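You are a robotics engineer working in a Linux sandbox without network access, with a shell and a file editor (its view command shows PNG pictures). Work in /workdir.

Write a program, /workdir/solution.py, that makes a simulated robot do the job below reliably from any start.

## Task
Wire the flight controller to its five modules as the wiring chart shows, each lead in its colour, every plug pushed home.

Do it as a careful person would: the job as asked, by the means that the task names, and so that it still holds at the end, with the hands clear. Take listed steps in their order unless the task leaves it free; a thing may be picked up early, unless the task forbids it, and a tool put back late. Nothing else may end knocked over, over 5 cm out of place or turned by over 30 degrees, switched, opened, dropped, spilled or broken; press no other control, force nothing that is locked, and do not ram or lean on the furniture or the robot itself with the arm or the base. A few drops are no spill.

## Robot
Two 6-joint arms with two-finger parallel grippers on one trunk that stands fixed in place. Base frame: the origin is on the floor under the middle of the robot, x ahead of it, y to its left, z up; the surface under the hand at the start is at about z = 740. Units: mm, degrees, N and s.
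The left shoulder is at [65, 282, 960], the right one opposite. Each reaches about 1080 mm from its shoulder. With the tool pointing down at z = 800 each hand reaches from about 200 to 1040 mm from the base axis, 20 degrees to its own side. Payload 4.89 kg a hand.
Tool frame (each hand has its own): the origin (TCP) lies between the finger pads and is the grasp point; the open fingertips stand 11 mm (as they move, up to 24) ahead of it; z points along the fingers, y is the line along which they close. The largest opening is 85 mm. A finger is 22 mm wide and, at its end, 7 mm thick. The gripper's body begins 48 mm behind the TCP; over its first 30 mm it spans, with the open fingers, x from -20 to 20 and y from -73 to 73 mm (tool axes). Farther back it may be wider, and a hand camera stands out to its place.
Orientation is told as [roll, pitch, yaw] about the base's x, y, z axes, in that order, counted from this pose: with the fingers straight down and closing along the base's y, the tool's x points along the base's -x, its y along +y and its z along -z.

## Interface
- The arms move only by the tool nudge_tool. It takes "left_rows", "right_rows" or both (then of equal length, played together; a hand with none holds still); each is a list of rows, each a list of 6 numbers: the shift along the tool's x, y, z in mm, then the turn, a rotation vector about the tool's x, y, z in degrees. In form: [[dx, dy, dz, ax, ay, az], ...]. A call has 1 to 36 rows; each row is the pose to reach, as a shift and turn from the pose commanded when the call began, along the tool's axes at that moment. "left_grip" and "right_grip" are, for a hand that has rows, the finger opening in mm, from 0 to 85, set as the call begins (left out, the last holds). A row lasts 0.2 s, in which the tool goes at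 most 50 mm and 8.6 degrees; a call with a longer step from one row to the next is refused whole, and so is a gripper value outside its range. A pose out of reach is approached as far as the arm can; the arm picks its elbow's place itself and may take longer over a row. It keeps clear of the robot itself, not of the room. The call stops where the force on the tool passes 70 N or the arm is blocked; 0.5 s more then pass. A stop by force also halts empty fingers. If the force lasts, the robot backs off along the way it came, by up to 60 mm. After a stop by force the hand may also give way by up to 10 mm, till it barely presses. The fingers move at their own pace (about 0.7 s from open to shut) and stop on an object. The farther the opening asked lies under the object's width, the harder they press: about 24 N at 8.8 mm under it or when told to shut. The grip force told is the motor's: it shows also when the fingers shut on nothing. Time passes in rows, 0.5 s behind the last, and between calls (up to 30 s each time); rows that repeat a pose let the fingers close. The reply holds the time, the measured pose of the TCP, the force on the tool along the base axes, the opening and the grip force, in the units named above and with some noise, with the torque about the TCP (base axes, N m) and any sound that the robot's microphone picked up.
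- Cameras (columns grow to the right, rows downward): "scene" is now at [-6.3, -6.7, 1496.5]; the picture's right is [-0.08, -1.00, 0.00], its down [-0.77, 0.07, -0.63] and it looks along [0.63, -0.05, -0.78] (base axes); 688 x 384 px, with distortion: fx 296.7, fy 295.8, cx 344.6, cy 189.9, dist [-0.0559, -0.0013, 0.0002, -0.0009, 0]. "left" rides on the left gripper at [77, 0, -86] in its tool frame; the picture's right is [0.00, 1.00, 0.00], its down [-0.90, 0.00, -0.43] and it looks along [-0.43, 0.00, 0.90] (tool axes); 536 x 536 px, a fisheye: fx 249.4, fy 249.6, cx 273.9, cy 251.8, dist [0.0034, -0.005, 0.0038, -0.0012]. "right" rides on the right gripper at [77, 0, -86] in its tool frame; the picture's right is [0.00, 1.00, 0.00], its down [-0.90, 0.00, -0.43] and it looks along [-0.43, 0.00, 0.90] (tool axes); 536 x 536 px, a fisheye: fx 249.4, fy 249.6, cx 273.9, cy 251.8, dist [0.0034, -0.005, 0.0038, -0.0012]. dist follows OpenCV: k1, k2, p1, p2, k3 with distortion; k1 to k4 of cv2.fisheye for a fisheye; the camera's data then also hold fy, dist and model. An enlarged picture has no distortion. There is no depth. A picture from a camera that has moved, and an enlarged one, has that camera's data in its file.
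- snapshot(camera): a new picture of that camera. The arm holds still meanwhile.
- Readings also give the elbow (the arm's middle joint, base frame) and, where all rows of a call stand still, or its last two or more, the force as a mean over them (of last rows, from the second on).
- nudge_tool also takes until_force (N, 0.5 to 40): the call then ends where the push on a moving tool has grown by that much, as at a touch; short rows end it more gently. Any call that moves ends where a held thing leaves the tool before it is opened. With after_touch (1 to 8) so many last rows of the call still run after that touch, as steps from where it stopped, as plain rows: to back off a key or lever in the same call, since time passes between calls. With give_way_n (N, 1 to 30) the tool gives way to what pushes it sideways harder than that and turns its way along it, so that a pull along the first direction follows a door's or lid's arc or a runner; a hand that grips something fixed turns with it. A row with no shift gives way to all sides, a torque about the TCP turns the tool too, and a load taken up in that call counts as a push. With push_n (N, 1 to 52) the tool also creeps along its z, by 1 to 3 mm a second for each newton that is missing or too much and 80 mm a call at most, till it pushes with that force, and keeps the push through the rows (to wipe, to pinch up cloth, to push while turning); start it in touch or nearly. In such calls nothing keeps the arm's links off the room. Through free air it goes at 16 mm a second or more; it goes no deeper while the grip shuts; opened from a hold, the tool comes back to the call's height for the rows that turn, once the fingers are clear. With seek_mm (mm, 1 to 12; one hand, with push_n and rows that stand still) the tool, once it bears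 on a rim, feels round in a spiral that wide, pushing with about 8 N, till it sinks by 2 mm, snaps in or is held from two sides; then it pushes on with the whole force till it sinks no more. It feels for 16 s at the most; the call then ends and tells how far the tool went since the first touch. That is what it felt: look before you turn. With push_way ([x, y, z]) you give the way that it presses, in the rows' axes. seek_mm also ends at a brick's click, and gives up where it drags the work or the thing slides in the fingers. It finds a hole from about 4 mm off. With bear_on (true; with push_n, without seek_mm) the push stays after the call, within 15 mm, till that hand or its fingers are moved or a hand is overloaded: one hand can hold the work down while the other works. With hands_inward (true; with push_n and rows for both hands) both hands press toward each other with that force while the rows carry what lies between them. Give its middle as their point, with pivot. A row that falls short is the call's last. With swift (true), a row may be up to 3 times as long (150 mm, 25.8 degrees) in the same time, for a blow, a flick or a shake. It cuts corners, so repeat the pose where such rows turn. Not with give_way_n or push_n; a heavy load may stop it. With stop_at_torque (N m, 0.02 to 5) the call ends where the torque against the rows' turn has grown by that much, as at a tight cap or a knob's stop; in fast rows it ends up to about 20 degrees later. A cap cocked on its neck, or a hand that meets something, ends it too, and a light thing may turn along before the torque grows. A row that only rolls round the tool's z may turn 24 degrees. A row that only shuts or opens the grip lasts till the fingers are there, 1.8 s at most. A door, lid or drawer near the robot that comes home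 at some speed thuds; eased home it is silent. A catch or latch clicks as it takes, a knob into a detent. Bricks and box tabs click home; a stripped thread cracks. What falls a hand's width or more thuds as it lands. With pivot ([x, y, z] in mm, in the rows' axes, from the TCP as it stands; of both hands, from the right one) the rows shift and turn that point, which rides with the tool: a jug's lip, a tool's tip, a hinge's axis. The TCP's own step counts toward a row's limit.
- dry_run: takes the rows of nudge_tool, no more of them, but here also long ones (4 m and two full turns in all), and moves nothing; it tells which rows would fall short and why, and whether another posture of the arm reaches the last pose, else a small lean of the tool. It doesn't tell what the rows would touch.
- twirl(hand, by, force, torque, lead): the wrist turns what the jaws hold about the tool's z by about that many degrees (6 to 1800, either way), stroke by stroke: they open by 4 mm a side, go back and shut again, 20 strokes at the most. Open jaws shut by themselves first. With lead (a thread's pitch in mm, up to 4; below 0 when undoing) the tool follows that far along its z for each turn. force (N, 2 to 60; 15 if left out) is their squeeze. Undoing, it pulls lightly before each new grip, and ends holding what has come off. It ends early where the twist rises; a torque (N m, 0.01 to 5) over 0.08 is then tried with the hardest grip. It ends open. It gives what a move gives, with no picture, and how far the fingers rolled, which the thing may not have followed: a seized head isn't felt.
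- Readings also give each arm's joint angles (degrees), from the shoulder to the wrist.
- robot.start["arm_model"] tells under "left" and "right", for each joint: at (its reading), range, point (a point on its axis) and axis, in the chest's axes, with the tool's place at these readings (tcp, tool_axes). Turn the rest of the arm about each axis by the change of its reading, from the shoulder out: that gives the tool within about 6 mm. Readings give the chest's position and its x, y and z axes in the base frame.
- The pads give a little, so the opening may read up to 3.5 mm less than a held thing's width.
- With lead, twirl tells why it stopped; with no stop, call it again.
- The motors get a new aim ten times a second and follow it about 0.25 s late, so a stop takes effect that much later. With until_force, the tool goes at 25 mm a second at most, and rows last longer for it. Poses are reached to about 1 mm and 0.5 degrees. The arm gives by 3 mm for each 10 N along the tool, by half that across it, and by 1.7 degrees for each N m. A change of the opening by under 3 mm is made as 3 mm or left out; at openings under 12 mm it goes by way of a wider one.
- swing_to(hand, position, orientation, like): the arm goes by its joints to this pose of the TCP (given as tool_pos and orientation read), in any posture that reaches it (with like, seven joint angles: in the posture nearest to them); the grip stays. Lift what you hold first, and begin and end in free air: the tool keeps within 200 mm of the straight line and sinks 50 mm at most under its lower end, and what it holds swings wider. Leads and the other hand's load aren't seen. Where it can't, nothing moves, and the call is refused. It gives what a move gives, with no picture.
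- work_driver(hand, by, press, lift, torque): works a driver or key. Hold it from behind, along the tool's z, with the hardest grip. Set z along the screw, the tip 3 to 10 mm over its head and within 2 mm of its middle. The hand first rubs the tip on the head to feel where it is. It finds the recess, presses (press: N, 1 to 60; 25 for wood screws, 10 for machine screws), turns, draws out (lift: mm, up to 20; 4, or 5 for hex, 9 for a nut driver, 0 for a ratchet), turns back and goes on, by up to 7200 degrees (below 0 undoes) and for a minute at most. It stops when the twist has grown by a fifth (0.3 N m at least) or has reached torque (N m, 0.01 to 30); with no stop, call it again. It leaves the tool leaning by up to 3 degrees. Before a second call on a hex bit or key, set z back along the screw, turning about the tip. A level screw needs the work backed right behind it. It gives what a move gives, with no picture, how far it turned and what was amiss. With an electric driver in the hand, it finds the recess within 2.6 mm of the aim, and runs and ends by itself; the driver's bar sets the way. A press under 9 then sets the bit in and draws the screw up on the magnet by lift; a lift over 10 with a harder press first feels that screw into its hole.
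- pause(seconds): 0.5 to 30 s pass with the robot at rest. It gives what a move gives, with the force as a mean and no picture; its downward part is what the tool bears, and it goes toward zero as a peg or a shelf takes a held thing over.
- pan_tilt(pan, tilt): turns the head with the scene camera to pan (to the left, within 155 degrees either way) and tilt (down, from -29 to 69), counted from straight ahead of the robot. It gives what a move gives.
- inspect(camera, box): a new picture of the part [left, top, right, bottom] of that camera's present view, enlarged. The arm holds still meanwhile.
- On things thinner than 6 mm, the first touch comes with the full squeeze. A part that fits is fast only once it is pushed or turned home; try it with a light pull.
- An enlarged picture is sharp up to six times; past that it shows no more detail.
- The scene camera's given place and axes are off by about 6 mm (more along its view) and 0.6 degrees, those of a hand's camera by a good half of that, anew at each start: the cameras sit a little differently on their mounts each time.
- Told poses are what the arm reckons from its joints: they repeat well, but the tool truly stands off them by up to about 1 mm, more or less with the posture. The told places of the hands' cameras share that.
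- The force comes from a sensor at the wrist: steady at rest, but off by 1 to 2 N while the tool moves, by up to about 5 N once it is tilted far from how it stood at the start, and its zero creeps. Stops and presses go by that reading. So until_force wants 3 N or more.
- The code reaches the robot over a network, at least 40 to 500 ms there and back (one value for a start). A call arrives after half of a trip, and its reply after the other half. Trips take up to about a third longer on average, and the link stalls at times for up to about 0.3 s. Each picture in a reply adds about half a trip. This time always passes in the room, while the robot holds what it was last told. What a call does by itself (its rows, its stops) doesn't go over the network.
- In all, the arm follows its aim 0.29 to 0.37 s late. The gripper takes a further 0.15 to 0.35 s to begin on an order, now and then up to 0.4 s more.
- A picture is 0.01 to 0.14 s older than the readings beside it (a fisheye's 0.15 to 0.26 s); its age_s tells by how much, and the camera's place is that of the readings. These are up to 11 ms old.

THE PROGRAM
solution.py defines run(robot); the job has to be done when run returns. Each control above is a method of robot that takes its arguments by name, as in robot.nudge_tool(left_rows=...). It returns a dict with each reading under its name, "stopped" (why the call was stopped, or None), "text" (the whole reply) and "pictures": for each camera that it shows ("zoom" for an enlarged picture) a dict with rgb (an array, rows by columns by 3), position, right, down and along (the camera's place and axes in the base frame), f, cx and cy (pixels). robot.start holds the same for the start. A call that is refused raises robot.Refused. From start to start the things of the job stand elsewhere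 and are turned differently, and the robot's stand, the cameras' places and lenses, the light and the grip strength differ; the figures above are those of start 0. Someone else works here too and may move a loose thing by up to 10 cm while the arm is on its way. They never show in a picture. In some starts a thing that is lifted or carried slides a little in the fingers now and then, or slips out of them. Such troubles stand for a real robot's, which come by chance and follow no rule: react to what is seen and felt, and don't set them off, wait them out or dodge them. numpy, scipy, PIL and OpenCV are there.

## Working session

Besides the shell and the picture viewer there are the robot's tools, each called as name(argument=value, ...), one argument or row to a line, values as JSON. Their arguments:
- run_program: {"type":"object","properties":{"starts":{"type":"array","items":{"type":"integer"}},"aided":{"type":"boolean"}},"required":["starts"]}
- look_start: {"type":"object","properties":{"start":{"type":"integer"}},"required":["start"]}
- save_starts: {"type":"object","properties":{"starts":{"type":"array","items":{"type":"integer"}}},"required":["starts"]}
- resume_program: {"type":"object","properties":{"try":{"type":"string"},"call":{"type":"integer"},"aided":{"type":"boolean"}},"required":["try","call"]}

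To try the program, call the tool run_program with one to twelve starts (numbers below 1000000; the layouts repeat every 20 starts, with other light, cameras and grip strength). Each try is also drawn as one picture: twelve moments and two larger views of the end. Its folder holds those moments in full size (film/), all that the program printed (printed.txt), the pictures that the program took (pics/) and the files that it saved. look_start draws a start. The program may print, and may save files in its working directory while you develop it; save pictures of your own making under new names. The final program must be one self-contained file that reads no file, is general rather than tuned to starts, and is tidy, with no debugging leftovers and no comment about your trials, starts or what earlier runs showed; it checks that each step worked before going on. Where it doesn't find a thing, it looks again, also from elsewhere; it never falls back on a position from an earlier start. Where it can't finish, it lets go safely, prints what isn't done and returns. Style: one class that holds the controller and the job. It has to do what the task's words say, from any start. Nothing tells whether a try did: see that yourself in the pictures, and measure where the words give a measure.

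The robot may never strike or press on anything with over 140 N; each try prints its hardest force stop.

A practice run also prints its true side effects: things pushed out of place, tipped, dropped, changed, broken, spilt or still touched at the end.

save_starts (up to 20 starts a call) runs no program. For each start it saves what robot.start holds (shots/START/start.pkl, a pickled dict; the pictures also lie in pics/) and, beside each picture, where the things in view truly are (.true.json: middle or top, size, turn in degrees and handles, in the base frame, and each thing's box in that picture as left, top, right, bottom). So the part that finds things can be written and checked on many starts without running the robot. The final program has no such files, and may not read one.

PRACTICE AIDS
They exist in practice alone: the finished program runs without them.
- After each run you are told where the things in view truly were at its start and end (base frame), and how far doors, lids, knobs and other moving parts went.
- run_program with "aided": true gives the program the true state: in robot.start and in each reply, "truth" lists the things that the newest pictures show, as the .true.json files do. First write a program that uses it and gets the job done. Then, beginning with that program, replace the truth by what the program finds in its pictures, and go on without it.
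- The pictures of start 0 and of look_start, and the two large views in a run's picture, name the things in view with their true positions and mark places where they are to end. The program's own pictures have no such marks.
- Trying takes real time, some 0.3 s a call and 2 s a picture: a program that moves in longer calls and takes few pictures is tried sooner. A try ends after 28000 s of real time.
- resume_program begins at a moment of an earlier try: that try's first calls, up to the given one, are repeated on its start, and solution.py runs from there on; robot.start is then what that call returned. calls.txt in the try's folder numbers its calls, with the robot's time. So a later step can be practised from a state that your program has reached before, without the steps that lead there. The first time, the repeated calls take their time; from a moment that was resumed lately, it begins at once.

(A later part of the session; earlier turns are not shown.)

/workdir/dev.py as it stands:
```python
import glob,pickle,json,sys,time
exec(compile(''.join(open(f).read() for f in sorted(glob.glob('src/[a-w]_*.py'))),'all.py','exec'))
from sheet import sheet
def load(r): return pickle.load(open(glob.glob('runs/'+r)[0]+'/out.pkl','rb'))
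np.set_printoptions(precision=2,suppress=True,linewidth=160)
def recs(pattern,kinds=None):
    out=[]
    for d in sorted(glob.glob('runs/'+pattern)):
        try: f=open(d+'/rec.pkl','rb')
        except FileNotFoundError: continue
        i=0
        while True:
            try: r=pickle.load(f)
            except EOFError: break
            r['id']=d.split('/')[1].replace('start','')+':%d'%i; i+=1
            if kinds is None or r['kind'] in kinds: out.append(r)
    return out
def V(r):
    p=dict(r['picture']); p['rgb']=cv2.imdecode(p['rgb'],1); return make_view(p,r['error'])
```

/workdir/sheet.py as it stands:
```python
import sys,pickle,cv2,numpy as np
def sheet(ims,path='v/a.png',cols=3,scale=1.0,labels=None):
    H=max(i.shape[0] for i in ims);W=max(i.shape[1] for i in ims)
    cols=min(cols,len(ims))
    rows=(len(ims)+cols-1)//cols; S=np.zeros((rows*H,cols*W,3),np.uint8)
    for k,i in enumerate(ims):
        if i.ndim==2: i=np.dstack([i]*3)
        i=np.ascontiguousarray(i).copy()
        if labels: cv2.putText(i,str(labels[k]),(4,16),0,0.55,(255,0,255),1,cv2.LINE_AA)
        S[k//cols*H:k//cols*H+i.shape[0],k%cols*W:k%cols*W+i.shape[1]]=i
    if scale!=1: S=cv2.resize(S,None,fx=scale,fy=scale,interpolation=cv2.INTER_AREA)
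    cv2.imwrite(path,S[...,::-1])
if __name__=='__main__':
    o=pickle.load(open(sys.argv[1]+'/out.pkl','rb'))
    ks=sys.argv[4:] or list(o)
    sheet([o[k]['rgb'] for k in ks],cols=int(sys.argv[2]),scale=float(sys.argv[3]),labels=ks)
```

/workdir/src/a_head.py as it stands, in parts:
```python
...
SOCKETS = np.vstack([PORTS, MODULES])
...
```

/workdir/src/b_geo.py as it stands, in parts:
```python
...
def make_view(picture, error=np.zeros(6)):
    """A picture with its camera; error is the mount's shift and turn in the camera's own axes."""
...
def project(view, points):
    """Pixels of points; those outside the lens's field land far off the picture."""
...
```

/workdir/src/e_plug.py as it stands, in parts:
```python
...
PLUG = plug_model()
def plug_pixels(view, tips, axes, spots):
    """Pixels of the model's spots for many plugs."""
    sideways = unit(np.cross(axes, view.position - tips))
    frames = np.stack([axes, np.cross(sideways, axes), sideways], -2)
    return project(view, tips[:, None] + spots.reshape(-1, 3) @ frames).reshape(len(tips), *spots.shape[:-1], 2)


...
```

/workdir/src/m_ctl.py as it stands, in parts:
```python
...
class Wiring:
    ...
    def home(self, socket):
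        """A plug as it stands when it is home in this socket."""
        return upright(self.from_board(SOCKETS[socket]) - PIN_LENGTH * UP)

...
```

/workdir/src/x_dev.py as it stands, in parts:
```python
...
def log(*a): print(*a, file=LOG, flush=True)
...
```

run_program(
  starts=[82,84,86,90,92,93,94,95,97,98,99,81],
)

```text
start 82: the program ran to its end; ended at 714 s after 311 calls; force stops 0; side effects: none; picture: runs/017_start82/film.png
truly, at the start (base frame, mm): red lead middle [486.0, -284.0, 743.0]; red plug middle [404.0, -209.0, 746.0], turned 36.0 degrees; red plug middle [439.0, -183.0, 746.0], turned 36.0 degrees; yellow lead middle [601.0, 312.0, 743.0]; yellow plug middle [613.0, 201.0, 746.0], turned 18.0 degrees; yellow plug middle [655.0, 214.0, 746.0], turned 18.0 degrees; green lead middle [423.0, 278.0, 743.0]; green plug middle [419.0, 166.0, 746.0], turned 9.0 degrees; green plug middle [462.0, 173.0, 746.0], turned 9.0 degrees; blue lead middle [718.0, -385.0, 743.0]; blue plug middle [711.0, -273.0, 746.0], turned -8.0 degrees; blue plug middle [754.0, -279.0, 746.0], turned -8.0 degrees; white lead middle [757.0, 287.0, 743.0]; white plug middle [709.0, 185.0, 746.0], turned -14.0 degrees; white plug middle [752.0, 175.0, 746.0], turned -14.0 degrees; wiring chart middle [903.0, -42.0, 873.0], turned -96.0 degrees
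truly, at the end (base frame, mm): red lead middle [626.0, 8.0, 816.0]; red plug middle [624.0, -50.0, 787.0], turned 83.0 degrees; red plug middle [546.0, 22.0, 787.0], turned 175.0 degrees; yellow lead middle [624.0, 37.0, 840.0]; yellow plug middle [624.0, 94.0, 787.0], turned 144.0 degrees; yellow plug middle [546.0, -14.0, 787.0], turned 49.0 degrees; green lead middle [604.0, -98.0, 849.0]; green plug middle [546.0, -50.0, 787.0], turned -156.0 degrees; green plug middle [624.0, -194.0, 787.0], turned 109.0 degrees; blue lead middle [615.0, -60.0, 816.0]; blue plug middle [546.0, -86.0, 787.0], turned 23.0 degrees; blue plug middle [624.0, 22.0, 787.0], turned 104.0 degrees; white lead middle [601.0, -68.0, 836.0]; white plug middle [546.0, -122.0, 787.0], turned -156.0 degrees; white plug middle [624.0, -122.0, 787.0], turned 109.0 degrees
All five leads are plugged in.
713

start 84: the program ran to its end; ended at 857 s after 324 calls; force stops 0; side effects: none; picture: runs/017_start84/film.png
truly, at the start (base frame, mm): red lead middle [488.0, -322.0, 743.0]; red plug middle [502.0, -211.0, 746.0], turned -19.0 degrees; red plug middle [544.0, -225.0, 746.0], turned -19.0 degrees; yellow lead middle [789.0, 214.0, 743.0]; yellow plug middle [764.0, 104.0, 746.0], turned -1.0 degrees; yellow plug middle [808.0, 104.0, 746.0], turned -1.0 degrees; green lead middle [537.0, 233.0, 743.0]; green plug middle [464.0, 149.0, 746.0], turned -30.0 degrees; green plug middle [502.0, 127.0, 746.0], turned -30.0 degrees; blue lead middle [644.0, -391.0, 743.0]; blue plug middle [686.0, -288.0, 746.0], turned -33.0 degrees; blue plug middle [722.0, -312.0, 746.0], turned -33.0 degrees; white lead middle [825.0, 312.0, 744.0]; white plug middle [794.0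, 204.0, 747.0], turned -7.0 degrees; white plug middle [838.0, 201.0, 746.0], turned -5.0 degrees
truly, at the end (base frame, mm): red lead middle [672.0, 10.0, 818.0]; red plug middle [674.0, -50.0, 787.0], turned 83.0 degrees; red plug middle [596.0, 22.0, 787.0], turned 174.0 degrees; yellow lead middle [639.0, 26.0, 885.0]; yellow plug middle [596.0, -14.0, 787.0], turned 65.0 degrees; yellow plug middle [674.0, 94.0, 787.0], turned 143.0 degrees; green lead middle [638.0, -108.0, 849.0]; green plug middle [596.0, -50.0, 787.0], turned -157.0 degrees; green plug middle [674.0, -194.0, 787.0], turned 109.0 degrees; blue lead middle [664.0, -59.0, 816.0]; blue plug middle [596.0, -86.0, 787.0], turned 23.0 degrees; blue plug middle [674.0, 22.0, 787.0], turned 90.0 degrees; white lead middle [654.0, -121.0, 892.0]; white plug middle [674.0, -122.0, 787.0], turned 117.0 degrees; white plug middle [596.0, -122.0, 787.0], turned -157.0 degrees
red lead in work: a plug slipped out of the fingers
All five leads are plugged in.
856

start 86: the program ran to its end; ended at 822 s after 338 calls; force stops 0; side effects: none; picture: runs/017_start86/film.png
truly, at the start (base frame, mm): red lead middle [523.0, -333.0, 743.0]; red plug middle [499.0, -224.0, 746.0], turned 1.0 degrees; red plug middle [543.0, -223.0, 746.0], turned 1.0 degrees; yellow lead middle [674.0, 344.0, 743.0]; yellow plug middle [660.0, 233.0, 746.0], turned 4.0 degrees; yellow plug middle [704.0, 237.0, 746.0], turned 4.0 degrees; green lead middle [450.0, 227.0, 743.0]; green plug middle [491.0, 123.0, 746.0], turned 33.0 degrees; green plug middle [528.0, 147.0, 746.0], turned 33.0 degrees; blue lead middle [795.0, -376.0, 743.0]; blue plug middle [733.0, -282.0, 746.0], turned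 22.0 degrees; blue plug middle [773.0, -266.0, 746.0], turned 22.0 degrees; white lead middle [809.0, 331.0, 743.0]; white plug middle [787.0, 221.0, 746.0], turned 0.0 degrees; white plug middle [831.0, 221.0, 746.0], turned 0.0 degrees; wiring chart middle [934.0, -52.0, 873.0], turned -81.0 degrees
truly, at the end (base frame, mm): red lead middle [669.0, 59.0, 818.0]; red plug middle [674.0, 0.0, 787.0], turned 83.0 degrees; red plug middle [596.0, 72.0, 787.0], turned 175.0 degrees; yellow lead middle [672.0, 89.0, 824.0]; yellow plug middle [674.0, 144.0, 787.0], turned 144.0 degrees; yellow plug middle [596.0, 36.0, 787.0], turned 52.0 degrees; green lead middle [648.0, -45.0, 850.0]; green plug middle [596.0, 0.0, 787.0], turned -157.0 degrees; green plug middle [674.0, -144.0, 787.0], turned 109.0 degrees; blue lead middle [663.0, -6.0, 818.0]; blue plug middle [596.0, -36.0, 787.0], turned 22.0 degrees; blue plug middle [673.0, 73.0, 790.0], turned 102.0 degrees; white lead middle [650.0, -20.0, 851.0]; white plug middle [596.0, -72.0, 787.0], turned -156.0 degrees; white plug middle [674.0, -72.0, 787.0], turned 109.0 degrees
yellow lead in work: a plug slipped out of the fingers
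All five leads are plugged in.
822

start 90: the program ran to its end; ended at 822 s after 376 calls; force stops 0; side effects: none; picture: runs/017_start90/film.png
truly, at the start (base frame, mm): red lead middle [501.0, -348.0, 743.0]; red plug middle [511.0, -237.0, 746.0], turned -17.0 degrees; red plug middle [554.0, -249.0, 746.0], turned -17.0 degrees; yellow lead middle [707.0, 387.0, 744.0]; yellow plug middle [667.0, 279.0, 746.0], turned -7.0 degrees; yellow plug middle [712.0, 279.0, 746.0], turned -11.0 degrees; green lead middle [532.0, 345.0, 743.0]; green plug middle [518.0, 234.0, 746.0], turned 4.0 degrees; green plug middle [562.0, 237.0, 746.0], turned 4.0 degrees; blue lead middle [707.0, -367.0, 743.0]; blue plug middle [677.0, -259.0, 746.0], turned 4.0 degrees; blue plug middle [721.0, -256.0, 746.0], turned 4.0 degrees; white lead middle [779.0, 379.0, 744.0]; white plug middle [776.0, 270.0, 746.0], turned 3.0 degrees; white plug middle [819.0, 272.0, 746.0], turned 11.0 degrees; wiring chart middle [973.0, 8.0, 873.0], turned -100.0 degrees
truly, at the end (base frame, mm): red lead middle [674.0, 59.0, 817.0]; red plug middle [674.0, 0.0, 787.0], turned 82.0 degrees; red plug middle [596.0, 72.0, 787.0], turned 174.0 degrees; yellow lead middle [674.0, 89.0, 849.0]; yellow plug middle [596.0, 36.0, 787.0], turned -143.0 degrees; yellow plug middle [674.0, 144.0, 787.0], turned -37.0 degrees; green lead middle [647.0, -46.0, 846.0]; green plug middle [596.0, 0.0, 787.0], turned -156.0 degrees; green plug middle [674.0, -144.0, 787.0], turned 123.0 degrees; blue lead middle [665.0, -11.0, 816.0]; blue plug middle [596.0, -36.0, 787.0], turned 23.0 degrees; blue plug middle [674.0, 72.0, 787.0], turned 105.0 degrees; white lead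 middle [651.0, -18.0, 843.0]; white plug middle [596.0, -72.0, 787.0], turned -157.0 degrees; white plug middle [674.0, -72.0, 787.0], turned 109.0 degrees
yellow lead in work: the fingers came down on something
yellow lead in work: the fingers came down on something
yellow lead in work: the fingers came down on something
yellow lead in work: the fingers came down on something
yellow lead in work: the fingers came down on something
All five leads are plugged in.
822

start 92: the program ran to its end; ended at 886 s after 377 calls; force stops 0; side effects: none; picture: runs/017_start92/film.png
truly, at the start (base frame, mm): red lead middle [671.0, -424.0, 743.0]; red plug middle [701.0, -316.0, 746.0], turned -27.0 degrees; red plug middle [740.0, -336.0, 746.0], turned -27.0 degrees; yellow lead middle [825.0, 365.0, 745.0]; yellow plug middle [817.0, 256.0, 747.0], turned -180.0 degrees; yellow plug middle [845.0, 261.0, 746.0], turned -165.0 degrees; green lead middle [764.0, 329.0, 743.0]; green plug middle [704.0, 234.0, 746.0], turned -21.0 degrees; green plug middle [746.0, 219.0, 746.0], turned -21.0 degrees; blue lead middle [827.0, -453.0, 743.0]; blue plug middle [817.0, -341.0, 746.0], turned -6.0 degrees; blue plug middle [861.0, -346.0, 746.0], turned -6.0 degrees; white lead middle [923.0, 330.0, 743.0]; white plug middle [926.0, 219.0, 746.0], turned 8.0 degrees; white plug middle [966.0, 227.0, 746.0], turned 12.0 degrees
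truly, at the end (base frame, mm): red lead middle [823.0, 11.0, 818.0]; red plug middle [824.0, -50.0, 787.0], turned 83.0 degrees; red plug middle [746.0, 22.0, 787.0], turned 175.0 degrees; yellow lead middle [798.0, 44.0, 884.0]; yellow plug middle [824.0, 94.0, 787.0], turned 113.0 degrees; yellow plug middle [746.0, -14.0, 787.0], turned 22.0 degrees; green lead middle [816.0, -100.0, 845.0]; green plug middle [746.0, -50.0, 787.0], turned -157.0 degrees; green plug middle [824.0, -194.0, 787.0], turned 110.0 degrees; blue lead middle [815.0, -61.0, 816.0]; blue plug middle [746.0, -86.0, 787.0], turned 23.0 degrees; blue plug middle [824.0, 22.0, 787.0], turned 105.0 degrees; white lead middle [798.0, -67.0, 836.0]; white plug middle [746.0, -122.0, 787.0], turned -156.0 degrees; white plug middle [824.0, -122.0, 787.0], turned 111.0 degrees
yellow lead in work: the fingers came down on something
yellow lead in work: the fingers came down on something
yellow lead in work: the fingers came down on something
yellow lead in work: the fingers came down on something
All five leads are plugged in.
886

start 93: the program ran to its end; ended at 770 s after 318 calls; force stops 0; side effects: none; picture: runs/017_start93/film.png
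truly, at the start (base frame, mm): red lead middle [644.0, -223.0, 743.0]; red plug middle [581.0, -131.0, 746.0], turned 23.0 degrees; red plug middle [621.0, -113.0, 746.0], turned 23.0 degrees; yellow lead middle [831.0, 447.0, 744.0]; yellow plug middle [775.0, 350.0, 746.0], turned -18.0 degrees; yellow plug middle [817.0, 335.0, 747.0], turned -22.0 degrees; green lead middle [674.0, 403.0, 743.0]; green plug middle [639.0, 296.0, 746.0], turned -7.0 degrees; green plug middle [683.0, 291.0, 746.0], turned -7.0 degrees; blue lead middle [805.0, -341.0, 743.0]; blue plug middle [803.0, -229.0, 746.0], turned -11.0 degrees; blue plug middle [847.0, -238.0, 746.0], turned -11.0 degrees; white lead middle [864.0, 337.0, 743.0]; white plug middle [886.0, 227.0, 746.0], turned 23.0 degrees; white plug middle [927.0, 244.0, 746.0], turned 22.0 degrees
truly, at the end (base frame, mm): red lead middle [775.0, 108.0, 817.0]; red plug middle [774.0, 50.0, 787.0], turned 83.0 degrees; red plug middle [696.0, 122.0, 787.0], turned 173.0 degrees; yellow lead middle [774.0, 138.0, 841.0]; yellow plug middle [774.0, 194.0, 787.0], turned 144.0 degrees; yellow plug middle [696.0, 86.0, 787.0], turned 50.0 degrees; green lead middle [735.0, -8.0, 849.0]; green plug middle [695.0, 50.0, 788.0], turned -157.0 degrees; green plug middle [774.0, -94.0, 787.0], turned 109.0 degrees; blue lead middle [765.0, 39.0, 816.0]; blue plug middle [696.0, 14.0, 787.0], turned 23.0 degrees; blue plug middle [774.0, 122.0, 787.0], turned 104.0 degrees; white lead middle [752.0, -20.0, 892.0]; white plug middle [774.0, -22.0, 787.0], turned 120.0 degrees; white plug middle [696.0, -22.0, 787.0], turned -156.0 degrees
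All five leads are plugged in.
770

start 94: the program ran to its end; ended at 963 s after 420 calls; force stops 0; side effects: none; picture: runs/017_start94/film.png
truly, at the start (base frame, mm): red lead middle [640.0, -283.0, 743.0]; red plug middle [590.0, -183.0, 746.0], turned 15.0 degrees; red plug middle [632.0, -171.0, 746.0], turned 15.0 degrees; yellow lead middle [792.0, 458.0, 745.0]; yellow plug middle [765.0, 355.0, 747.0], turned -10.0 degrees; yellow plug middle [794.0, 343.0, 747.0], turned -9.0 degrees; green lead middle [711.0, 403.0, 743.0]; green plug middle [641.0, 315.0, 746.0], turned -28.0 degrees; green plug middle [681.0, 297.0, 746.0], turned -26.0 degrees; blue lead middle [810.0, -288.0, 743.0]; blue plug middle [788.0, -178.0, 746.0], turned 0.0 degrees; blue plug middle [832.0, -178.0, 746.0], turned 0.0 degrees; white lead middle [824.0, 382.0, 743.0]; white plug middle [861.0, 276.0, 746.0], turned 30.0 degrees; white plug middle [898.0, 299.0, 746.0], turned 30.0 degrees
truly, at the end (base frame, mm): red lead middle [773.0, 110.0, 818.0]; red plug middle [774.0, 50.0, 787.0], turned 83.0 degrees; red plug middle [696.0, 122.0, 787.0], turned 174.0 degrees; yellow lead middle [732.0, 129.0, 887.0]; yellow plug middle [696.0, 86.0, 787.0], turned 53.0 degrees; yellow plug middle [774.0, 194.0, 787.0], turned 143.0 degrees; green lead middle [750.0, 5.0, 848.0]; green plug middle [696.0, 50.0, 787.0], turned -157.0 degrees; green plug middle [774.0, -94.0, 787.0], turned 109.0 degrees; blue lead middle [765.0, 40.0, 816.0]; blue plug middle [696.0, 14.0, 787.0], turned 22.0 degrees; blue plug middle [774.0, 122.0, 787.0], turned 106.0 degrees; white lead middle [750.0, 32.0, 843.0]; white plug middle [696.0, -22.0,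 787.0], turned -156.0 degrees; white plug middle [774.0, -22.0, 787.0], turned 109.0 degrees
yellow lead in work: the plug no longer lies where it was seen
yellow lead in work: the fingers came down on something
yellow lead in work: the fingers came down on something
yellow lead in work: the plug no longer lies where it was seen
yellow lead in work: the fingers came down on something
yellow lead in work: the fingers came down on something
yellow lead in work: a move was stopped: stopped in row 15 (left hand): the held thing left the tool; the commanded pose is now the measured one
All five leads are plugged in.
963

start 95: the program ran to its end; ended at 714 s after 319 calls; force stops 0; side effects: none; picture: runs/017_start95/film.png
truly, at the start (base frame, mm): red lead middle [636.0, -238.0, 743.0]; red plug middle [565.0, -152.0, 746.0], turned 28.0 degrees; red plug middle [604.0, -131.0, 746.0], turned 28.0 degrees; yellow lead middle [779.0, 379.0, 743.0]; yellow plug middle [778.0, 267.0, 746.0], turned 11.0 degrees; yellow plug middle [821.0, 275.0, 746.0], turned 11.0 degrees; green lead middle [640.0, 279.0, 743.0]; green plug middle [570.0, 192.0, 746.0], turned -27.0 degrees; green plug middle [609.0, 172.0, 746.0], turned -27.0 degrees; blue lead middle [748.0, -312.0, 743.0]; blue plug middle [706.0, -208.0, 746.0], turned 11.0 degrees; blue plug middle [749.0, -200.0, 746.0], turned 11.0 degrees; white lead middle [889.0, 411.0, 743.0]; white plug middle [861.0, 303.0, 746.0], turned -4.0 degrees; white plug middle [905.0, 301.0, 746.0], turned -4.0 degrees
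truly, at the end (base frame, mm): red lead middle [776.0, 109.0, 816.0]; red plug middle [774.0, 50.0, 787.0], turned 82.0 degrees; red plug middle [696.0, 122.0, 787.0], turned 176.0 degrees; yellow lead middle [775.0, 137.0, 841.0]; yellow plug middle [774.0, 194.0, 787.0], turned 144.0 degrees; yellow plug middle [696.0, 86.0, 787.0], turned 49.0 degrees; green lead middle [750.0, 5.0, 847.0]; green plug middle [696.0, 50.0, 787.0], turned -157.0 degrees; green plug middle [774.0, -94.0, 787.0], turned 110.0 degrees; blue lead middle [766.0, 40.0, 816.0]; blue plug middle [696.0, 14.0, 787.0], turned 23.0 degrees; blue plug middle [774.0, 122.0, 787.0], turned 104.0 degrees; white lead middle [750.0, 32.0, 842.0]; white plug middle [696.0, -22.0, 787.0], turned -157.0 degrees; white plug middle [774.0, -22.0, 787.0], turned 109.0 degrees
All five leads are plugged in.
714

start 97: the program ran to its end; ended at 739 s after 334 calls; force stops 0; side effects: none; picture: runs/017_start97/film.png
truly, at the start (base frame, mm): red lead middle [672.0, -305.0, 743.0]; red plug middle [673.0, -193.0, 746.0], turned -12.0 degrees; red plug middle [716.0, -202.0, 746.0], turned -12.0 degrees; yellow lead middle [952.0, 308.0, 743.0]; yellow plug middle [939.0, 197.0, 746.0], turned 4.0 degrees; yellow plug middle [982.0, 200.0, 746.0], turned 4.0 degrees; green lead middle [611.0, 344.0, 743.0]; green plug middle [626.0, 233.0, 746.0], turned 19.0 degrees; green plug middle [668.0, 247.0, 746.0], turned 19.0 degrees; blue lead middle [773.0, -341.0, 743.0]; blue plug middle [812.0, -236.0, 746.0], turned -32.0 degrees; blue plug middle [849.0, -259.0, 746.0], turned -32.0 degrees; white lead middle [917.0, 379.0, 744.0]; white plug middle [904.0, 268.0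, 746.0], turned 4.0 degrees; white plug middle [948.0, 272.0, 746.0], turned 5.0 degrees
truly, at the end (base frame, mm): red lead middle [823.0, 111.0, 818.0]; red plug middle [824.0, 50.0, 787.0], turned 82.0 degrees; red plug middle [746.0, 122.0, 787.0], turned 175.0 degrees; yellow lead middle [787.0, 126.0, 885.0]; yellow plug middle [746.0, 86.0, 787.0], turned 57.0 degrees; yellow plug middle [824.0, 194.0, 787.0], turned 143.0 degrees; green lead middle [787.0, -8.0, 848.0]; green plug middle [746.0, 50.0, 787.0], turned -157.0 degrees; green plug middle [824.0, -94.0, 787.0], turned 110.0 degrees; blue lead middle [815.0, 39.0, 816.0]; blue plug middle [746.0, 14.0, 787.0], turned 23.0 degrees; blue plug middle [824.0, 122.0, 787.0], turned 102.0 degrees; white lead middle [803.0, -21.0, 892.0]; white plug middle [824.0, -22.0, 787.0], turned 118.0 degrees; white plug middle [746.0, -22.0, 787.0], turned -157.0 degrees
All five leads are plugged in.
739

start 98: the program ran to its end; ended at 753 s after 318 calls; force stops 0; side effects: none; picture: runs/017_start98/film.png
truly, at the start (base frame, mm): red lead middle [639.0, -494.0, 743.0]; red plug middle [601.0, -388.0, 746.0], turned 9.0 degrees; red plug middle [644.0, -382.0, 746.0], turned 9.0 degrees; yellow lead middle [642.0, 258.0, 743.0]; yellow plug middle [677.0, 152.0, 746.0], turned 29.0 degrees; yellow plug middle [715.0, 174.0, 746.0], turned 29.0 degrees; green lead middle [498.0, 258.0, 743.0]; green plug middle [471.0, 149.0, 746.0], turned -3.0 degrees; green plug middle [515.0, 147.0, 746.0], turned -3.0 degrees; blue lead middle [570.0, -437.0, 743.0]; blue plug middle [543.0, -328.0, 746.0], turned 2.0 degrees; blue plug middle [587.0, -326.0, 746.0], turned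 2.0 degrees; white lead middle [829.0, 180.0, 743.0]; white plug middle [839.0, 68.0, 746.0], turned 16.0 degrees; white plug middle [881.0, 81.0, 746.0], turned 16.0 degrees; wiring chart middle [934.0, -200.0, 873.0], turned -96.0 degrees
truly, at the end (base frame, mm): red lead middle [686.0, -41.0, 826.0]; red plug middle [596.0, -28.0, 787.0], turned 163.0 degrees; red plug middle [674.0, -100.0, 787.0], turned 82.0 degrees; yellow lead middle [671.0, -17.0, 830.0]; yellow plug middle [674.0, 44.0, 787.0], turned 144.0 degrees; yellow plug middle [596.0, -64.0, 787.0], turned 49.0 degrees; green lead middle [650.0, -145.0, 847.0]; green plug middle [596.0, -100.0, 787.0], turned -156.0 degrees; green plug middle [674.0, -244.0, 787.0], turned 108.0 degrees; blue lead middle [666.0, -110.0, 816.0]; blue plug middle [596.0, -136.0, 787.0], turned 22.0 degrees; blue plug middle [674.0, -28.0, 787.0], turned 104.0 degrees; white lead middle [651.0, -118.0, 843.0]; white plug middle [596.0, -172.0, 787.0], turned -157.0 degrees; white plug middle [674.0, -172.0, 787.0], turned 109.0 degrees
All five leads are plugged in.
753

start 99: the program ran to its end; ended at 736 s after 315 calls; force stops 0; side effects: none; picture: runs/017_start99/film.png
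truly, at the start (base frame, mm): red lead middle [580.0, -185.0, 743.0]; red plug middle [540.0, -80.0, 746.0], turned 10.0 degrees; red plug middle [583.0, -73.0, 746.0], turned 10.0 degrees; yellow lead middle [695.0, 394.0, 743.0]; yellow plug middle [731.0, 288.0, 746.0], turned 30.0 degrees; yellow plug middle [769.0, 310.0, 746.0], turned 30.0 degrees; green lead middle [574.0, 323.0, 743.0]; green plug middle [531.0, 220.0, 746.0], turned -11.0 degrees; green plug middle [574.0, 211.0, 746.0], turned -11.0 degrees; blue lead middle [868.0, -326.0, 743.0]; blue plug middle [808.0, -231.0, 746.0], turned 21.0 degrees; blue plug middle [849.0, -216.0, 746.0], turned 21.0 degrees; white lead middle [828.0, 287.0, 743.0]; white plug middle [814.0, 174.0, 746.0], turned 8.0 degrees; white plug middle [857.0, 180.0, 746.0], turned 8.0 degrees
truly, at the end (base frame, mm): red lead middle [723.0, 109.0, 818.0]; red plug middle [724.0, 50.0, 787.0], turned 82.0 degrees; red plug middle [646.0, 122.0, 787.0], turned 175.0 degrees; yellow lead middle [715.0, 137.0, 828.0]; yellow plug middle [724.0, 194.0, 787.0], turned 143.0 degrees; yellow plug middle [646.0, 86.0, 787.0], turned 61.0 degrees; green lead middle [684.0, -8.0, 846.0]; green plug middle [645.0, 50.0, 787.0], turned -157.0 degrees; green plug middle [724.0, -94.0, 787.0], turned 110.0 degrees; blue lead middle [715.0, 40.0, 817.0]; blue plug middle [646.0, 14.0, 787.0], turned 23.0 degrees; blue plug middle [724.0, 122.0, 787.0], turned 104.0 degrees; white lead middle [696.0, -25.0, 893.0]; white plug middle [724.0, -22.0, 787.0], turned 110.0 degrees; white plug middle [646.0, -22.0, 787.0], turned -157.0 degrees
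All five leads are plugged in.
735

start 81: the program ran to its end; ended at 742 s after 324 calls; force stops 0; side effects: none; picture: runs/017_start81/film.png
truly, at the start (base frame, mm): red lead middle [633.0, -351.0, 744.0]; red plug middle [648.0, -236.0, 746.0], turned -15.0 degrees; red plug middle [681.0, -256.0, 747.0], turned -20.0 degrees; yellow lead middle [746.0, 395.0, 743.0]; yellow plug middle [705.0, 291.0, 746.0], turned -10.0 degrees; yellow plug middle [748.0, 283.0, 746.0], turned -10.0 degrees; green lead middle [505.0, 330.0, 743.0]; green plug middle [526.0, 220.0, 746.0], turned 22.0 degrees; green plug middle [567.0, 237.0, 746.0], turned 22.0 degrees; blue lead middle [707.0, -315.0, 743.0]; blue plug middle [748.0, -211.0, 746.0], turned -32.0 degrees; blue plug middle [785.0, -235.0, 746.0], turned -34.0 degrees; white lead middle [916.0, 378.0, 743.0]; white plug middle [889.0, 270.0, 746.0], turned -3.0 degrees; white plug middle [932.0, 268.0, 746.0], turned -3.0 degrees
truly, at the end (base frame, mm): red lead middle [726.0, 108.0, 816.0]; red plug middle [724.0, 50.0, 787.0], turned 83.0 degrees; red plug middle [646.0, 122.0, 787.0], turned 175.0 degrees; yellow lead middle [722.0, 138.0, 835.0]; yellow plug middle [724.0, 194.0, 787.0], turned 144.0 degrees; yellow plug middle [646.0, 86.0, 787.0], turned 58.0 degrees; green lead middle [697.0, 2.0, 844.0]; green plug middle [646.0, 50.0, 787.0], turned -157.0 degrees; green plug middle [724.0, -94.0, 787.0], turned 129.0 degrees; blue lead middle [715.0, 39.0, 816.0]; blue plug middle [646.0, 14.0, 787.0], turned 23.0 degrees; blue plug middle [724.0, 122.0, 787.0], turned 105.0 degrees; white lead middle [700.0, 32.0, 836.0]; white plug middle [646.0, -22.0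, 787.0], turned -156.0 degrees; white plug middle [724.0, -22.0, 787.0], turned 108.0 degrees
All five leads are plugged in.
742
```

```bash
cd /workdir; grep -n 'snap\|seated\|pop\|!!!\|STEP' runs/017_start86/log.txt | cut -c1-200
```

```text
11:STEP 18 None [] []
21:STEP 27 red ['right'] []
40:STEP 44 red ['right', 'left'] []
50: 133.5 push_home<plug_in l 2 [584.5  71.6 805.6] [ -0.2 -37.1  -0.1] F [-1.1  3.  11.8] gap 13.9 ['heard: snap']
54:   look seated left red ('col 1.00 out 0.25', 'off', array([ 0.6,  0.4, -0.3]), 'turn 1.3')
56:STEP 57 red ['right'] [0]
66: 174.4 push_home<plug_in r 2 [664.7 -16.2 803.6] [  0.  -38.9  59.9] F [-1.8  0.4 12.4] gap 12.7 ['heard: snap']
70:   look seated right red ('col 1.00 out 0.26', 'off', array([-0.3,  0.2, -0.3]), 'turn 0.5')
72:STEP 72 red [] [0, 7]
83:STEP 82 blue ['right'] [0, 7]
102:STEP 99 blue ['right', 'left'] [0, 7]
114: 273.0 push_home<plug_in l 2 [670.6  81.3 805.7] [  0.3 -36.3 -70.5] F [-3.9  3.  19.7] gap 13.9 ['heard: snap']
118:   look seated left blue ('col 1.00 out 0.22', 'off', array([ 1.2, -0.7,  0.9]), 'turn 3.0')
120:STEP 114 blue ['right'] [0, 6, 7]
130: 313.9 push_home<plug_in r 2 [578.6 -36.6 804.9] [ -0.2 -36.1  -0.1] F [-0.3 -1.7  8.8] gap 12.7 ['heard: snap']
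134:   look seated right blue ('col 1.00 out 0.24', 'off', array([-0.2,  0.1, -0.8]), 'turn 0.6')
136:STEP 129 blue [] [0, 3, 6, 7]
147:STEP 139 white ['left'] [0, 3, 6, 7]
166:STEP 156 white ['left', 'right'] [0, 3, 6, 7]
176: 409.4 push_home<plug_in r 2 [668.  -82.1 808. ] [  0.2 -36.5  59.8] F [-0.7  1.5 12.2] gap 13.9 ['heard: snap']
180:   look seated right white ('col 0.58 out 0.27', 'off', array([-0.4,  0.6, -0.2]), 'turn 1.0')
182:STEP 169 white ['left'] [0, 3, 6, 7, 8]
193: 449.6 push_home<plug_in l 2 [577.  -72.7 805.2] [  0.1 -40.3   0. ] F [-1.1  4.2 14.2] gap 12.7 ['heard: snap']
197:   look seated left white ('col 0.66 out 0.29', 'off', array([-0.2,  0.2, -0.3]), 'turn 0.7')
199:STEP 185 white [] [0, 3, 4, 6, 7, 8]
210:STEP 195 yellow ['left'] [0, 3, 4, 6, 7, 8]
229:STEP 212 yellow ['left', 'right'] [0, 3, 4, 6, 7, 8]
232:!!! RuntimeError('a plug slipped out of the fingers')
233:STEP 214 yellow ['left'] [0, 3, 4, 6, 7, 8]
254:STEP 234 yellow ['left', 'right'] [0, 3, 4, 6, 7, 8]
265: 602.6 push_home<plug_in r 2 [584.   35.  806.7] [  0.1 -35.7  -0.4] F [ 0.3 -1.9 15.7] gap 13.9 ['heard: snap']
269:   look seated right yellow ('col 1.00 out 0.25', 'off', array([-0.1, -0. , -0.8]), 'turn 0.2')
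271:STEP 248 yellow ['left'] [0, 1, 3, 4, 6, 7, 8]
281: 645.1 push_home<plug_in l 2 [665.1 159.6 805.1] [  0.1 -39.2 -60.2] F [-2.   0.2  8.3] gap 13.2 ['heard: snap']
285:   look seated left yellow ('col 1.00 out 0.24', 'off', array([ 0.4,  0.4, -1. ]), 'turn 0.1')
287:STEP 263 yellow [] [0, 1, 3, 4, 5, 6, 7, 8]
299:STEP 274 green ['left'] [0, 1, 3, 4, 5, 6, 7, 8]
318:STEP 291 green ['left', 'right'] [0, 1, 3, 4, 5, 6, 7, 8]
328: 741.9 push_home<plug_in r 2 [ 669.1 -152.   807.2] [ -0.1 -35.8  60.1] F [-1.9  1.2 10.5] gap 13.9 ['heard: snap']
332:   look seated right green ('col 1.00 out 0.23', 'off', array([-0.1,  0.6, -0. ]), 'turn 1.2')
334:STEP 304 green ['left'] [0, 1, 3, 4, 5, 6, 7, 8, 9]
344: 780.9 push_home<plug_in l 2 [578.7  -0.5 806.3] [  0.2 -36.5  -0.2] F [-0.8  2.2 10.1] gap 12.7 ['heard: snap']
348:   look seated left green ('col 1.00 out 0.24', 'off', array([ 0.3,  0.6, -0. ]), 'turn 1.0')
350:STEP 319 green [] [0, 1, 2, 3, 4, 5, 6, 7, 8, 9]
352:   look seated scene red ('col 1.00 out 0.28', 'off', array([ 1. ,  0. , -0.5]), 'turn 2.4')
353:   look seated scene red ('col 0.33 out 0.14', 'off', array([-1.1, -0.3, -1.8]), 'turn 2.5')
354:   look seated scene blue ('col 0.66 out 0.19', 'off', array([ 0.6, -0. ,  1.7]), 'turn 3.9')
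355:   look seated scene blue ('col 1.00 out 0.29', 'off', array([ 0.6, -0.2, -0.4]), 'turn 1.5')
356:   look seated scene white ('col 0.88 out 0.27', 'off', array([ 0.4, -0.2, -0.2]), 'turn 1.2')
357:   look seated scene white ('col 0.79 out 0.35', 'off', array([ 0.6, -0.2, -0.7]), 'turn 1.6')
358:   look seated scene yellow ('col 1.00 out 0.30', 'off', array([ 0.3,  0.2, -0.3]), 'turn 1.0')
359:   look seated scene yellow ('col 1.00 out 0.30', 'off', array([ 0.4,  0.1, -0.2]), 'turn 1.2')
360:   look seated scene green ('col 1.00 out 0.30', 'off', array([ 0.4, -0.2, -0.2]), 'turn 1.2')
361:   look seated scene green ('col 1.00 out 0.26', 'off', array([ 0.5,  0.1, -0.3]), 'turn 1.6')
363:   look seated right red None
365:   look seated right red None
367:STEP 337 green [] [0, 1, 2, 3, 4, 5, 6, 7, 8, 9]
```

```bash
cd /workdir && sed -n 102,120p runs/017_start86/log.txt | cut -c1-180; for d in runs/017*; do grep -A0 'snap' $d/log.txt | sed -n 3p | cut -c1-150; done; python3 - <<'E'
exec(open('dev.py').read())
ims=[];L=[]
for d in ['017_start86','017_start82','017_start84']:
    for r in recs(d,['held','seated']):
        dist=np.linalg.norm((r['guess'].tip-r['origin']-SOCKETS)[:,:2],axis=1)
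        if dist.min()<20 and dist.argmin()==6 and r['guess'].tip[2]<820:
            v=V(r); im=v.rgb.copy()
            if r['fit'] and r['kind']=='seated':
                for l in plug_pixels(v,r['fit'].tip[None],r['fit'].axis[None],PLUG.lines)[0]: cv2.polylines(im,[(l*16).astype(np.int32)],False,(0,255,0),1,cv2.LINE_AA,4)
            if r['camera']=='scene':
                c=project(v,r['guess'].tip+[0,0,23]).astype(int); im=cv2.resize(im[max(c[1]-60,0):c[1]+60,max(c[0]-60,0):c[0]+60],(536,536))
            ims.append(im); L.append(r['id']+r['kind'])
sheet(ims[:6],cols=3,labels=L,scale=.9)
E
```

```text
STEP 99 blue ['right', 'left'] [0, 7]
 258.8 bring<plug_in l 15 [656.8 118.2 965.6] [  0.  -35.6 -70.2] F [-0.6  0.8 -0.5] gap 13.9 
 258.8 bring<plug_in r 15 [ 646.8   41.  1141.5] [  -0.5   54.4 -110.4] F [0.6 0.8 3.6] gap 12.7 
 262.5 bring<plug_in l 14 [670.1  81.2 829.6] [  0.  -35.6 -70.2] F [-0.1  1.  -0.7] gap 13.9 
 262.5 bring<plug_in r 14 [ 659.9    3.6 1069.2] [  -0.6   54.4 -110.4] F [1.  1.1 3.1] gap 12.7 
   look held left blue ('col 1.00 out 0.29', 'off', array([ 0.5,  0.3, -0.4]), 'turn 0.3')
 264.9 plug_in<plug_in_next l 4 [670.   80.4 820.4] [  0.  -35.6 -70.2] F [-0.3  1.  -0.5] gap 13.9 
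 266.6 push_home<plug_in l 4 [670.2  81.2 813.4] [  0.3 -35.9 -70.3] F [1.  0.5 4.5] gap 13.9 
 267.9 push_home<plug_in l 2 [670.2  81.2 811.7] [  0.1 -35.9 -70.3] F [-1.3  0.8  7.9] gap 13.9 
 269.1 push_home<plug_in l 2 [670.2  81.3 810.8] [  0.4 -36.1 -70.4] F [-0.2  0.5 11.7] gap 13.9 
 270.4 push_home<plug_in l 2 [670.4  81.6 809.8] [  0.2 -36.2 -70.4] F [-3.   0.7 15.7] gap 13.9 
 271.7 push_home<plug_in l 2 [670.   81.5 808.5] [  0.5 -36.3 -70.5] F [-1.7  2.3 18.5] gap 13.9 
 273.0 push_home<plug_in l 2 [670.6  81.3 805.7] [  0.3 -36.3 -70.5] F [-3.9  3.  19.7] gap 13.9 ['heard: snap']
 274.6 push_home<plug_in l 4 [670.5  81.  805.8] [  0.5 -35.9 -70.4] F [1.4 2.2 6.1] gap 13.9 
 277.8 let_go<plug_in l 3 [670.4  81.3 807.5] [  0.5 -36.  -70.4] F [-0.7  1.3 -0.6] gap 22.3 
 281.1 let_go<plug_in l 12 [659.1 108.2 844. ] [ -0.1 -35.8 -70.1] F [-0.5  1.  -0.4] gap 22.3 
   look seated left blue ('col 1.00 out 0.22', 'off', array([ 1.2, -0.7,  0.9]), 'turn 3.0')
 287.0 let_go<plug_in l 22 [651.  132.2 943.9] [ -0.1 -35.8 -70.1] F [-0.8  0.8 -0.7] gap 22.3 
STEP 114 blue ['right'] [0, 6, 7]
 165.3 push_home<plug_in r 2 [714.4  33.3 803.4] [ -0.2 -40.9  60.3] F [-0.1  0.8 13.1] gap 12.8 ['heard: snap']
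 162.1 push_home<plug_in r 2 [616.4 -65.5 804.9] [ -0.3 -36.   60.2] F [-1.6  0.8  9.9] gap 12.9 ['heard: snap']
 220.8 push_home<plug_in r 2 [665.4 -67.  807.5] [ -0.1 -36.2  60.1] F [-0.7  0.9  9.7] gap 12.8 ['heard: snap']
 174.4 push_home<plug_in r 2 [664.7 -16.2 803.6] [  0.  -38.9  59.9] F [-1.8  0.4 12.4] gap 12.7 ['heard: snap']
 159.4 push_home<plug_in r 2 [666.2 -15.4 805.5] [ -0.2 -37.8  60. ] F [-3.  -2.2 10.8] gap 12.9 ['heard: snap']
 171.9 push_home<plug_in r 2 [815.9 -64.6 805.4] [ -0.1 -35.9  60.3] F [-4.1  1.2 13. ] gap 12.8 ['heard: snap']
 171.7 push_home<plug_in r 2 [766.   34.5 803.5] [ -0.2 -38.4  60.2] F [-0.6  1.1 11.1] gap 12.8 ['heard: snap']
 162.5 push_home<plug_in r 2 [764.9  34.9 805.5] [ -0.1 -36.1  60.1] F [-3.1  2.  11.9] gap 13.0 ['heard: snap']
 160.7 push_home<plug_in r 2 [765.9  34.9 805.3] [ -0.1 -36.   60. ] F [-3.2 -1.  13.5] gap 12.7 ['heard: snap']
 162.6 push_home<plug_in r 2 [815.9  35.4 805.9] [ -0.1 -35.9  60. ] F [-4.6 -1.1 13.1] gap 12.9 ['heard: snap']
 170.1 push_home<plug_in r 2 [ 665.4 -115.2  806.1] [  0.  -35.7  60. ] F [-2.1 -0.4  7.5] gap 12.9 ['heard: snap']
 167.3 push_home<plug_in r 2 [714.9  34.6 804.1] [  0.1 -36.1  59.8] F [-0.4 -0.7  8.8] gap 12.9 ['heard: snap']
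```

View /workdir/v/a.png

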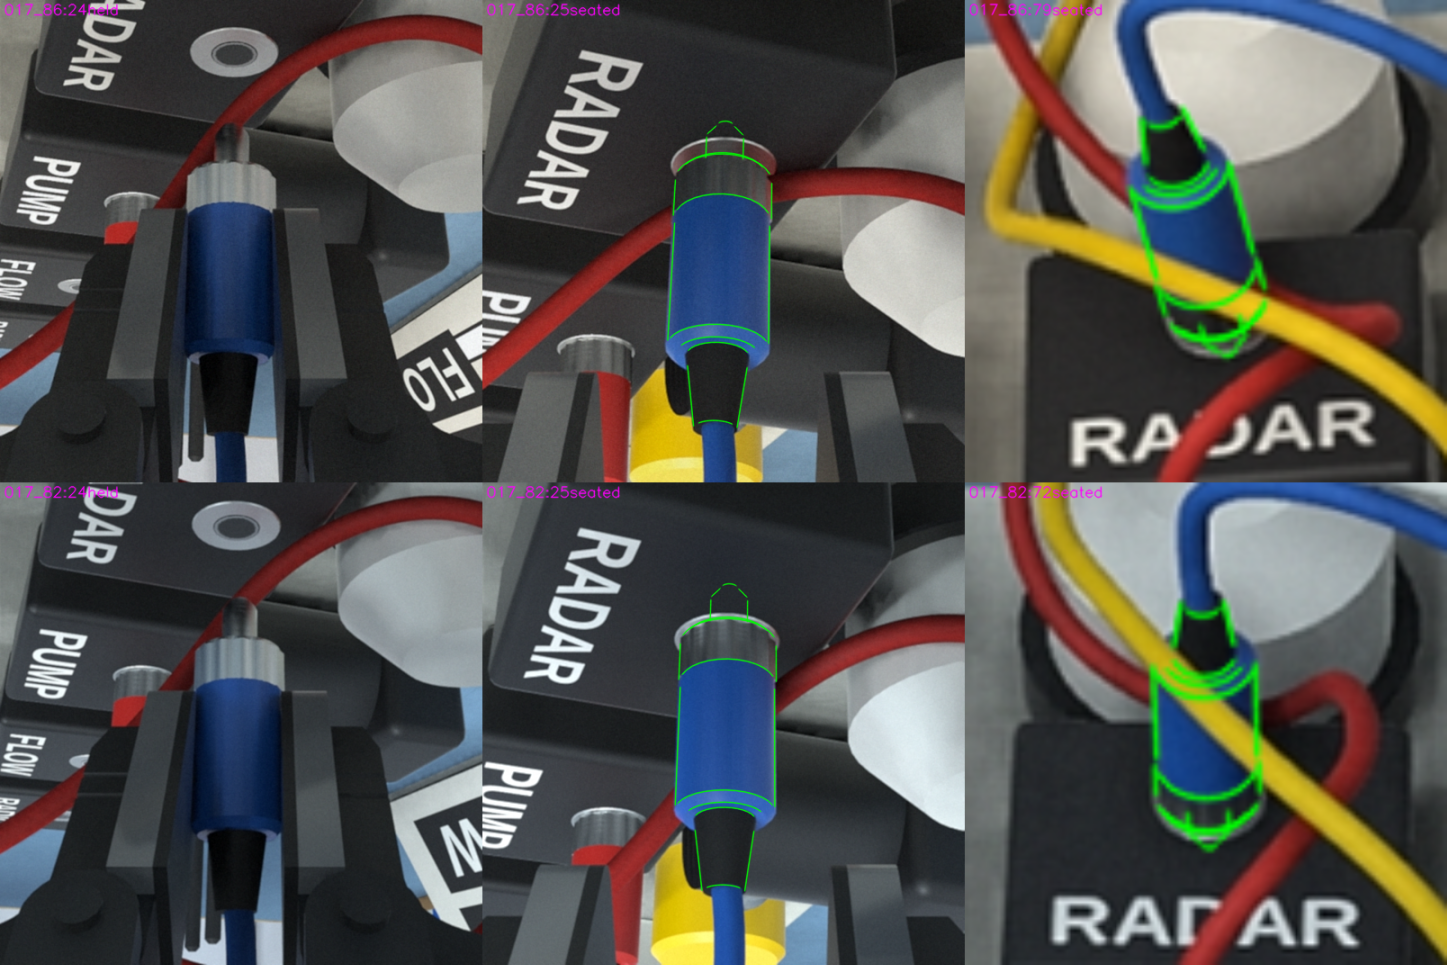

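```bash
cd /workdir && cat > t21.py <<'E'
exec(open('dev.py').read())
def app(v,plug,home,s):
    p=plug.tip+s*plug.axis; w=p-v.position
    k=((home.tip-v.position)[:2]@w[:2])/(w[:2]@w[:2])
    return (v.position+k*w)[2]-home.tip[2]-s
for cam in ('hand','scene'):
    R=[r for r in recs('01[67]*',['seated']) if (r['camera']=='scene')==(cam=='scene') and r['fit']]
    if cam=='hand': R=[r for r in R if np.linalg.norm(r['pose'][:3]-r['guess'].tip)<130]
    out=[]
    for r in R:
        v=make_view(r['picture'],r['error'])
        out.append([app(v,r['fit'],r['guess'],s) for s in (9,16,23,36)]+[r['fit'].tip[2]-r['guess'].tip[2],np.degrees(np.arccos(r['fit'].axis[2])),r['fit'].colour])
    out=np.array(out); print(cam,len(R),out.mean(0),out.std(0))
    for i in np.argsort(-out[:,2])[:7]: print(R[i]['id'],R[i]['colour'],out[i])
    for i in np.argsort(out[:,2])[:3]: print(R[i]['id'],R[i]['colour'],out[i])
import re
rows=[]
for f in sorted(glob.glob('runs/01[567]*/log.txt')):
    L=open(f).read().split('\n')
    for i,l in enumerate(L):
        if 'heard: snap' in l and 'push_home' in l:
            j=i
            while 'push_home' in L[j]: j-=1
            def num(l): return [float(x) for x in re.findall(r'-?\d+\.?\d*',l[l.index('['):l.index('gap')])]
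            n=np.array([num(x) for x in L[j:i+1]])
            rows.append((f[5:16],i-j,n[-1,8]-n[0,8],n[0,2]-n[-1,2],(n[1:,8]-n[0,8]).round(1)))
print(np.unique([r[1] for r in rows],return_counts=True))
for r in sorted(rows,key=lambda r:-r[2])[:12]: print(r)
print(np.percentile([r[3] for r in rows],[0,1,5,50,95,100]))
for r in sorted(rows,key=lambda r:r[3])[:6]: print(r)
E
python3 t21.py; ls shots
```

```text
hand 180 [-0.43 -0.46 -0.49 -0.53 -0.44  0.72  0.91] [0.4  0.38 0.36 0.34 0.35 0.39 0.17]
017_86:25 blue [1.27 1.05 0.86 0.59 0.86 3.02 1.  ]
017_84:59 yellow [0.68 0.63 0.59 0.52 0.53 0.72 1.  ]
017_84:29 blue [0.51 0.46 0.41 0.34 0.4  0.72 1.  ]
017_94:25 blue [0.34 0.26 0.19 0.1  0.25 1.01 1.  ]
017_92:11 red [ 0.29  0.2   0.11 -0.01  0.05  1.12  1.  ]
016_69:25 red [0.19 0.14 0.09 0.03 0.19 0.75 1.  ]
017_93:55 white [0.21 0.14 0.08 0.   0.13 1.46 0.62]
017_81:43 white [-1.54 -1.47 -1.42 -1.35 -1.37  1.08  0.65]
017_82:39 white [-1.47 -1.43 -1.4  -1.35 -1.26  0.44  0.59]
017_82:67 green [-1.18 -1.21 -1.24 -1.27 -1.17  0.68  1.  ]
scene 183 [ 0.05 -0.1  -0.24 -0.49 -0.23  1.29  0.87] [0.62 0.59 0.57 0.57 0.57 0.58 0.2 ]
017_86:79 blue [2.04 1.86 1.68 1.35 1.68 3.93 0.66]
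017_95:71 red [0.75 0.65 0.55 0.38 0.55 1.02 0.38]
016_63:83 blue [1.14 0.84 0.54 0.   0.59 2.35 0.99]
016_71:86 green [0.68 0.54 0.41 0.17 0.43 0.99 1.  ]
016_76:72 blue [0.7  0.53 0.36 0.06 0.38 1.5  0.66]
016_69:79 yellow [0.19 0.26 0.33 0.46 0.36 0.57 1.  ]
017_95:77 yellow [0.49 0.4  0.31 0.14 0.3  0.8  1.  ]
017_92:93 red [-6.14 -6.22 -6.3  -6.45 -6.27  0.87  0.39]
017_86:78 red [-2.5  -2.19 -1.88 -1.32 -1.76  2.47  0.33]
017_97:72 red [-1.75 -1.57 -1.4  -1.08 -1.31  2.18  0.4 ]
(array([4, 5, 6, 7]), array([155,  80,   3,   1]))
('017_start86', 6, np.float64(20.2), np.float64(14.699999999999932), array([ 5. ,  8.4, 12.2, 16.2, 19. , 20.2]))
('015_start56', 6, np.float64(19.900000000000002), np.float64(14.399999999999977), array([ 4.9,  8. , 11.4, 15.8, 18.9, 19.9]))
('016_start69', 6, np.float64(18.5), np.float64(13.700000000000045), array([ 8.6,  7.3, 10.9, 15.5, 20.1, 18.5]))
('017_start93', 5, np.float64(16.3), np.float64(13.199999999999932), array([ 5.2,  8.7, 12.6, 14.5, 16.3]))
('016_start60', 5, np.float64(14.5), np.float64(14.0), array([ 4.9,  7.1, 12.2, 15.4, 14.5]))
('017_start86', 5, np.float64(14.5), np.float64(14.5), array([ 4.7,  6.6, 11.2, 14.8, 14.5]))
('017_start90', 5, np.float64(14.5), np.float64(14.799999999999955), array([ 4.9,  7.4, 11.3, 15.4, 14.5]))
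('015_start41', 5, np.float64(14.3), np.float64(13.300000000000068), array([ 5.6,  8.1, 11.5, 14.7, 14.3]))
('017_start97', 5, np.float64(14.3), np.float64(13.5), array([ 6.1,  9.2, 12.7, 16.5, 14.3]))
('015_start43', 5, np.float64(14.200000000000001), np.float64(13.599999999999909), array([ 4.8,  8. , 11.2, 14.9, 14.2]))
('015_start43', 5, np.float64(14.2), np.float64(14.699999999999932), array([ 4.1,  6.8, 10.2, 15.2, 14.2]))
('017_start97', 5, np.float64(14.100000000000001), np.float64(14.100000000000023), array([ 5.5,  8.8, 10.8, 14.6, 14.1]))
[12.5  12.6  13.   13.7  14.61 15.1 ]
('015_start48', 4, np.float64(12.7), np.float64(12.5), array([ 7.1, 10.7, 14.1, 12.7]))
('016_start60', 4, np.float64(11.1), np.float64(12.5), array([ 6.8,  8.9, 13.5, 11.1]))
('015_start45', 4, np.float64(9.299999999999999), np.float64(12.600000000000023), array([ 5.8,  8.7, 12.3,  9.3]))
('017_start95', 4, np.float64(9.7), np.float64(12.600000000000023), array([ 5.6,  8.3, 11.6,  9.7]))
('017_start90', 4, np.float64(11.0), np.float64(12.799999999999955), array([ 7.6, 10.5, 14.2, 11. ]))
('016_start76', 4, np.float64(11.399999999999999), np.float64(12.800000000000068), array([ 6.6,  9.5, 13.4, 11.4]))
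0
1
10
11
12
13
14
15
16
17
18
19
2
3
4
5
6
7
8
9
```

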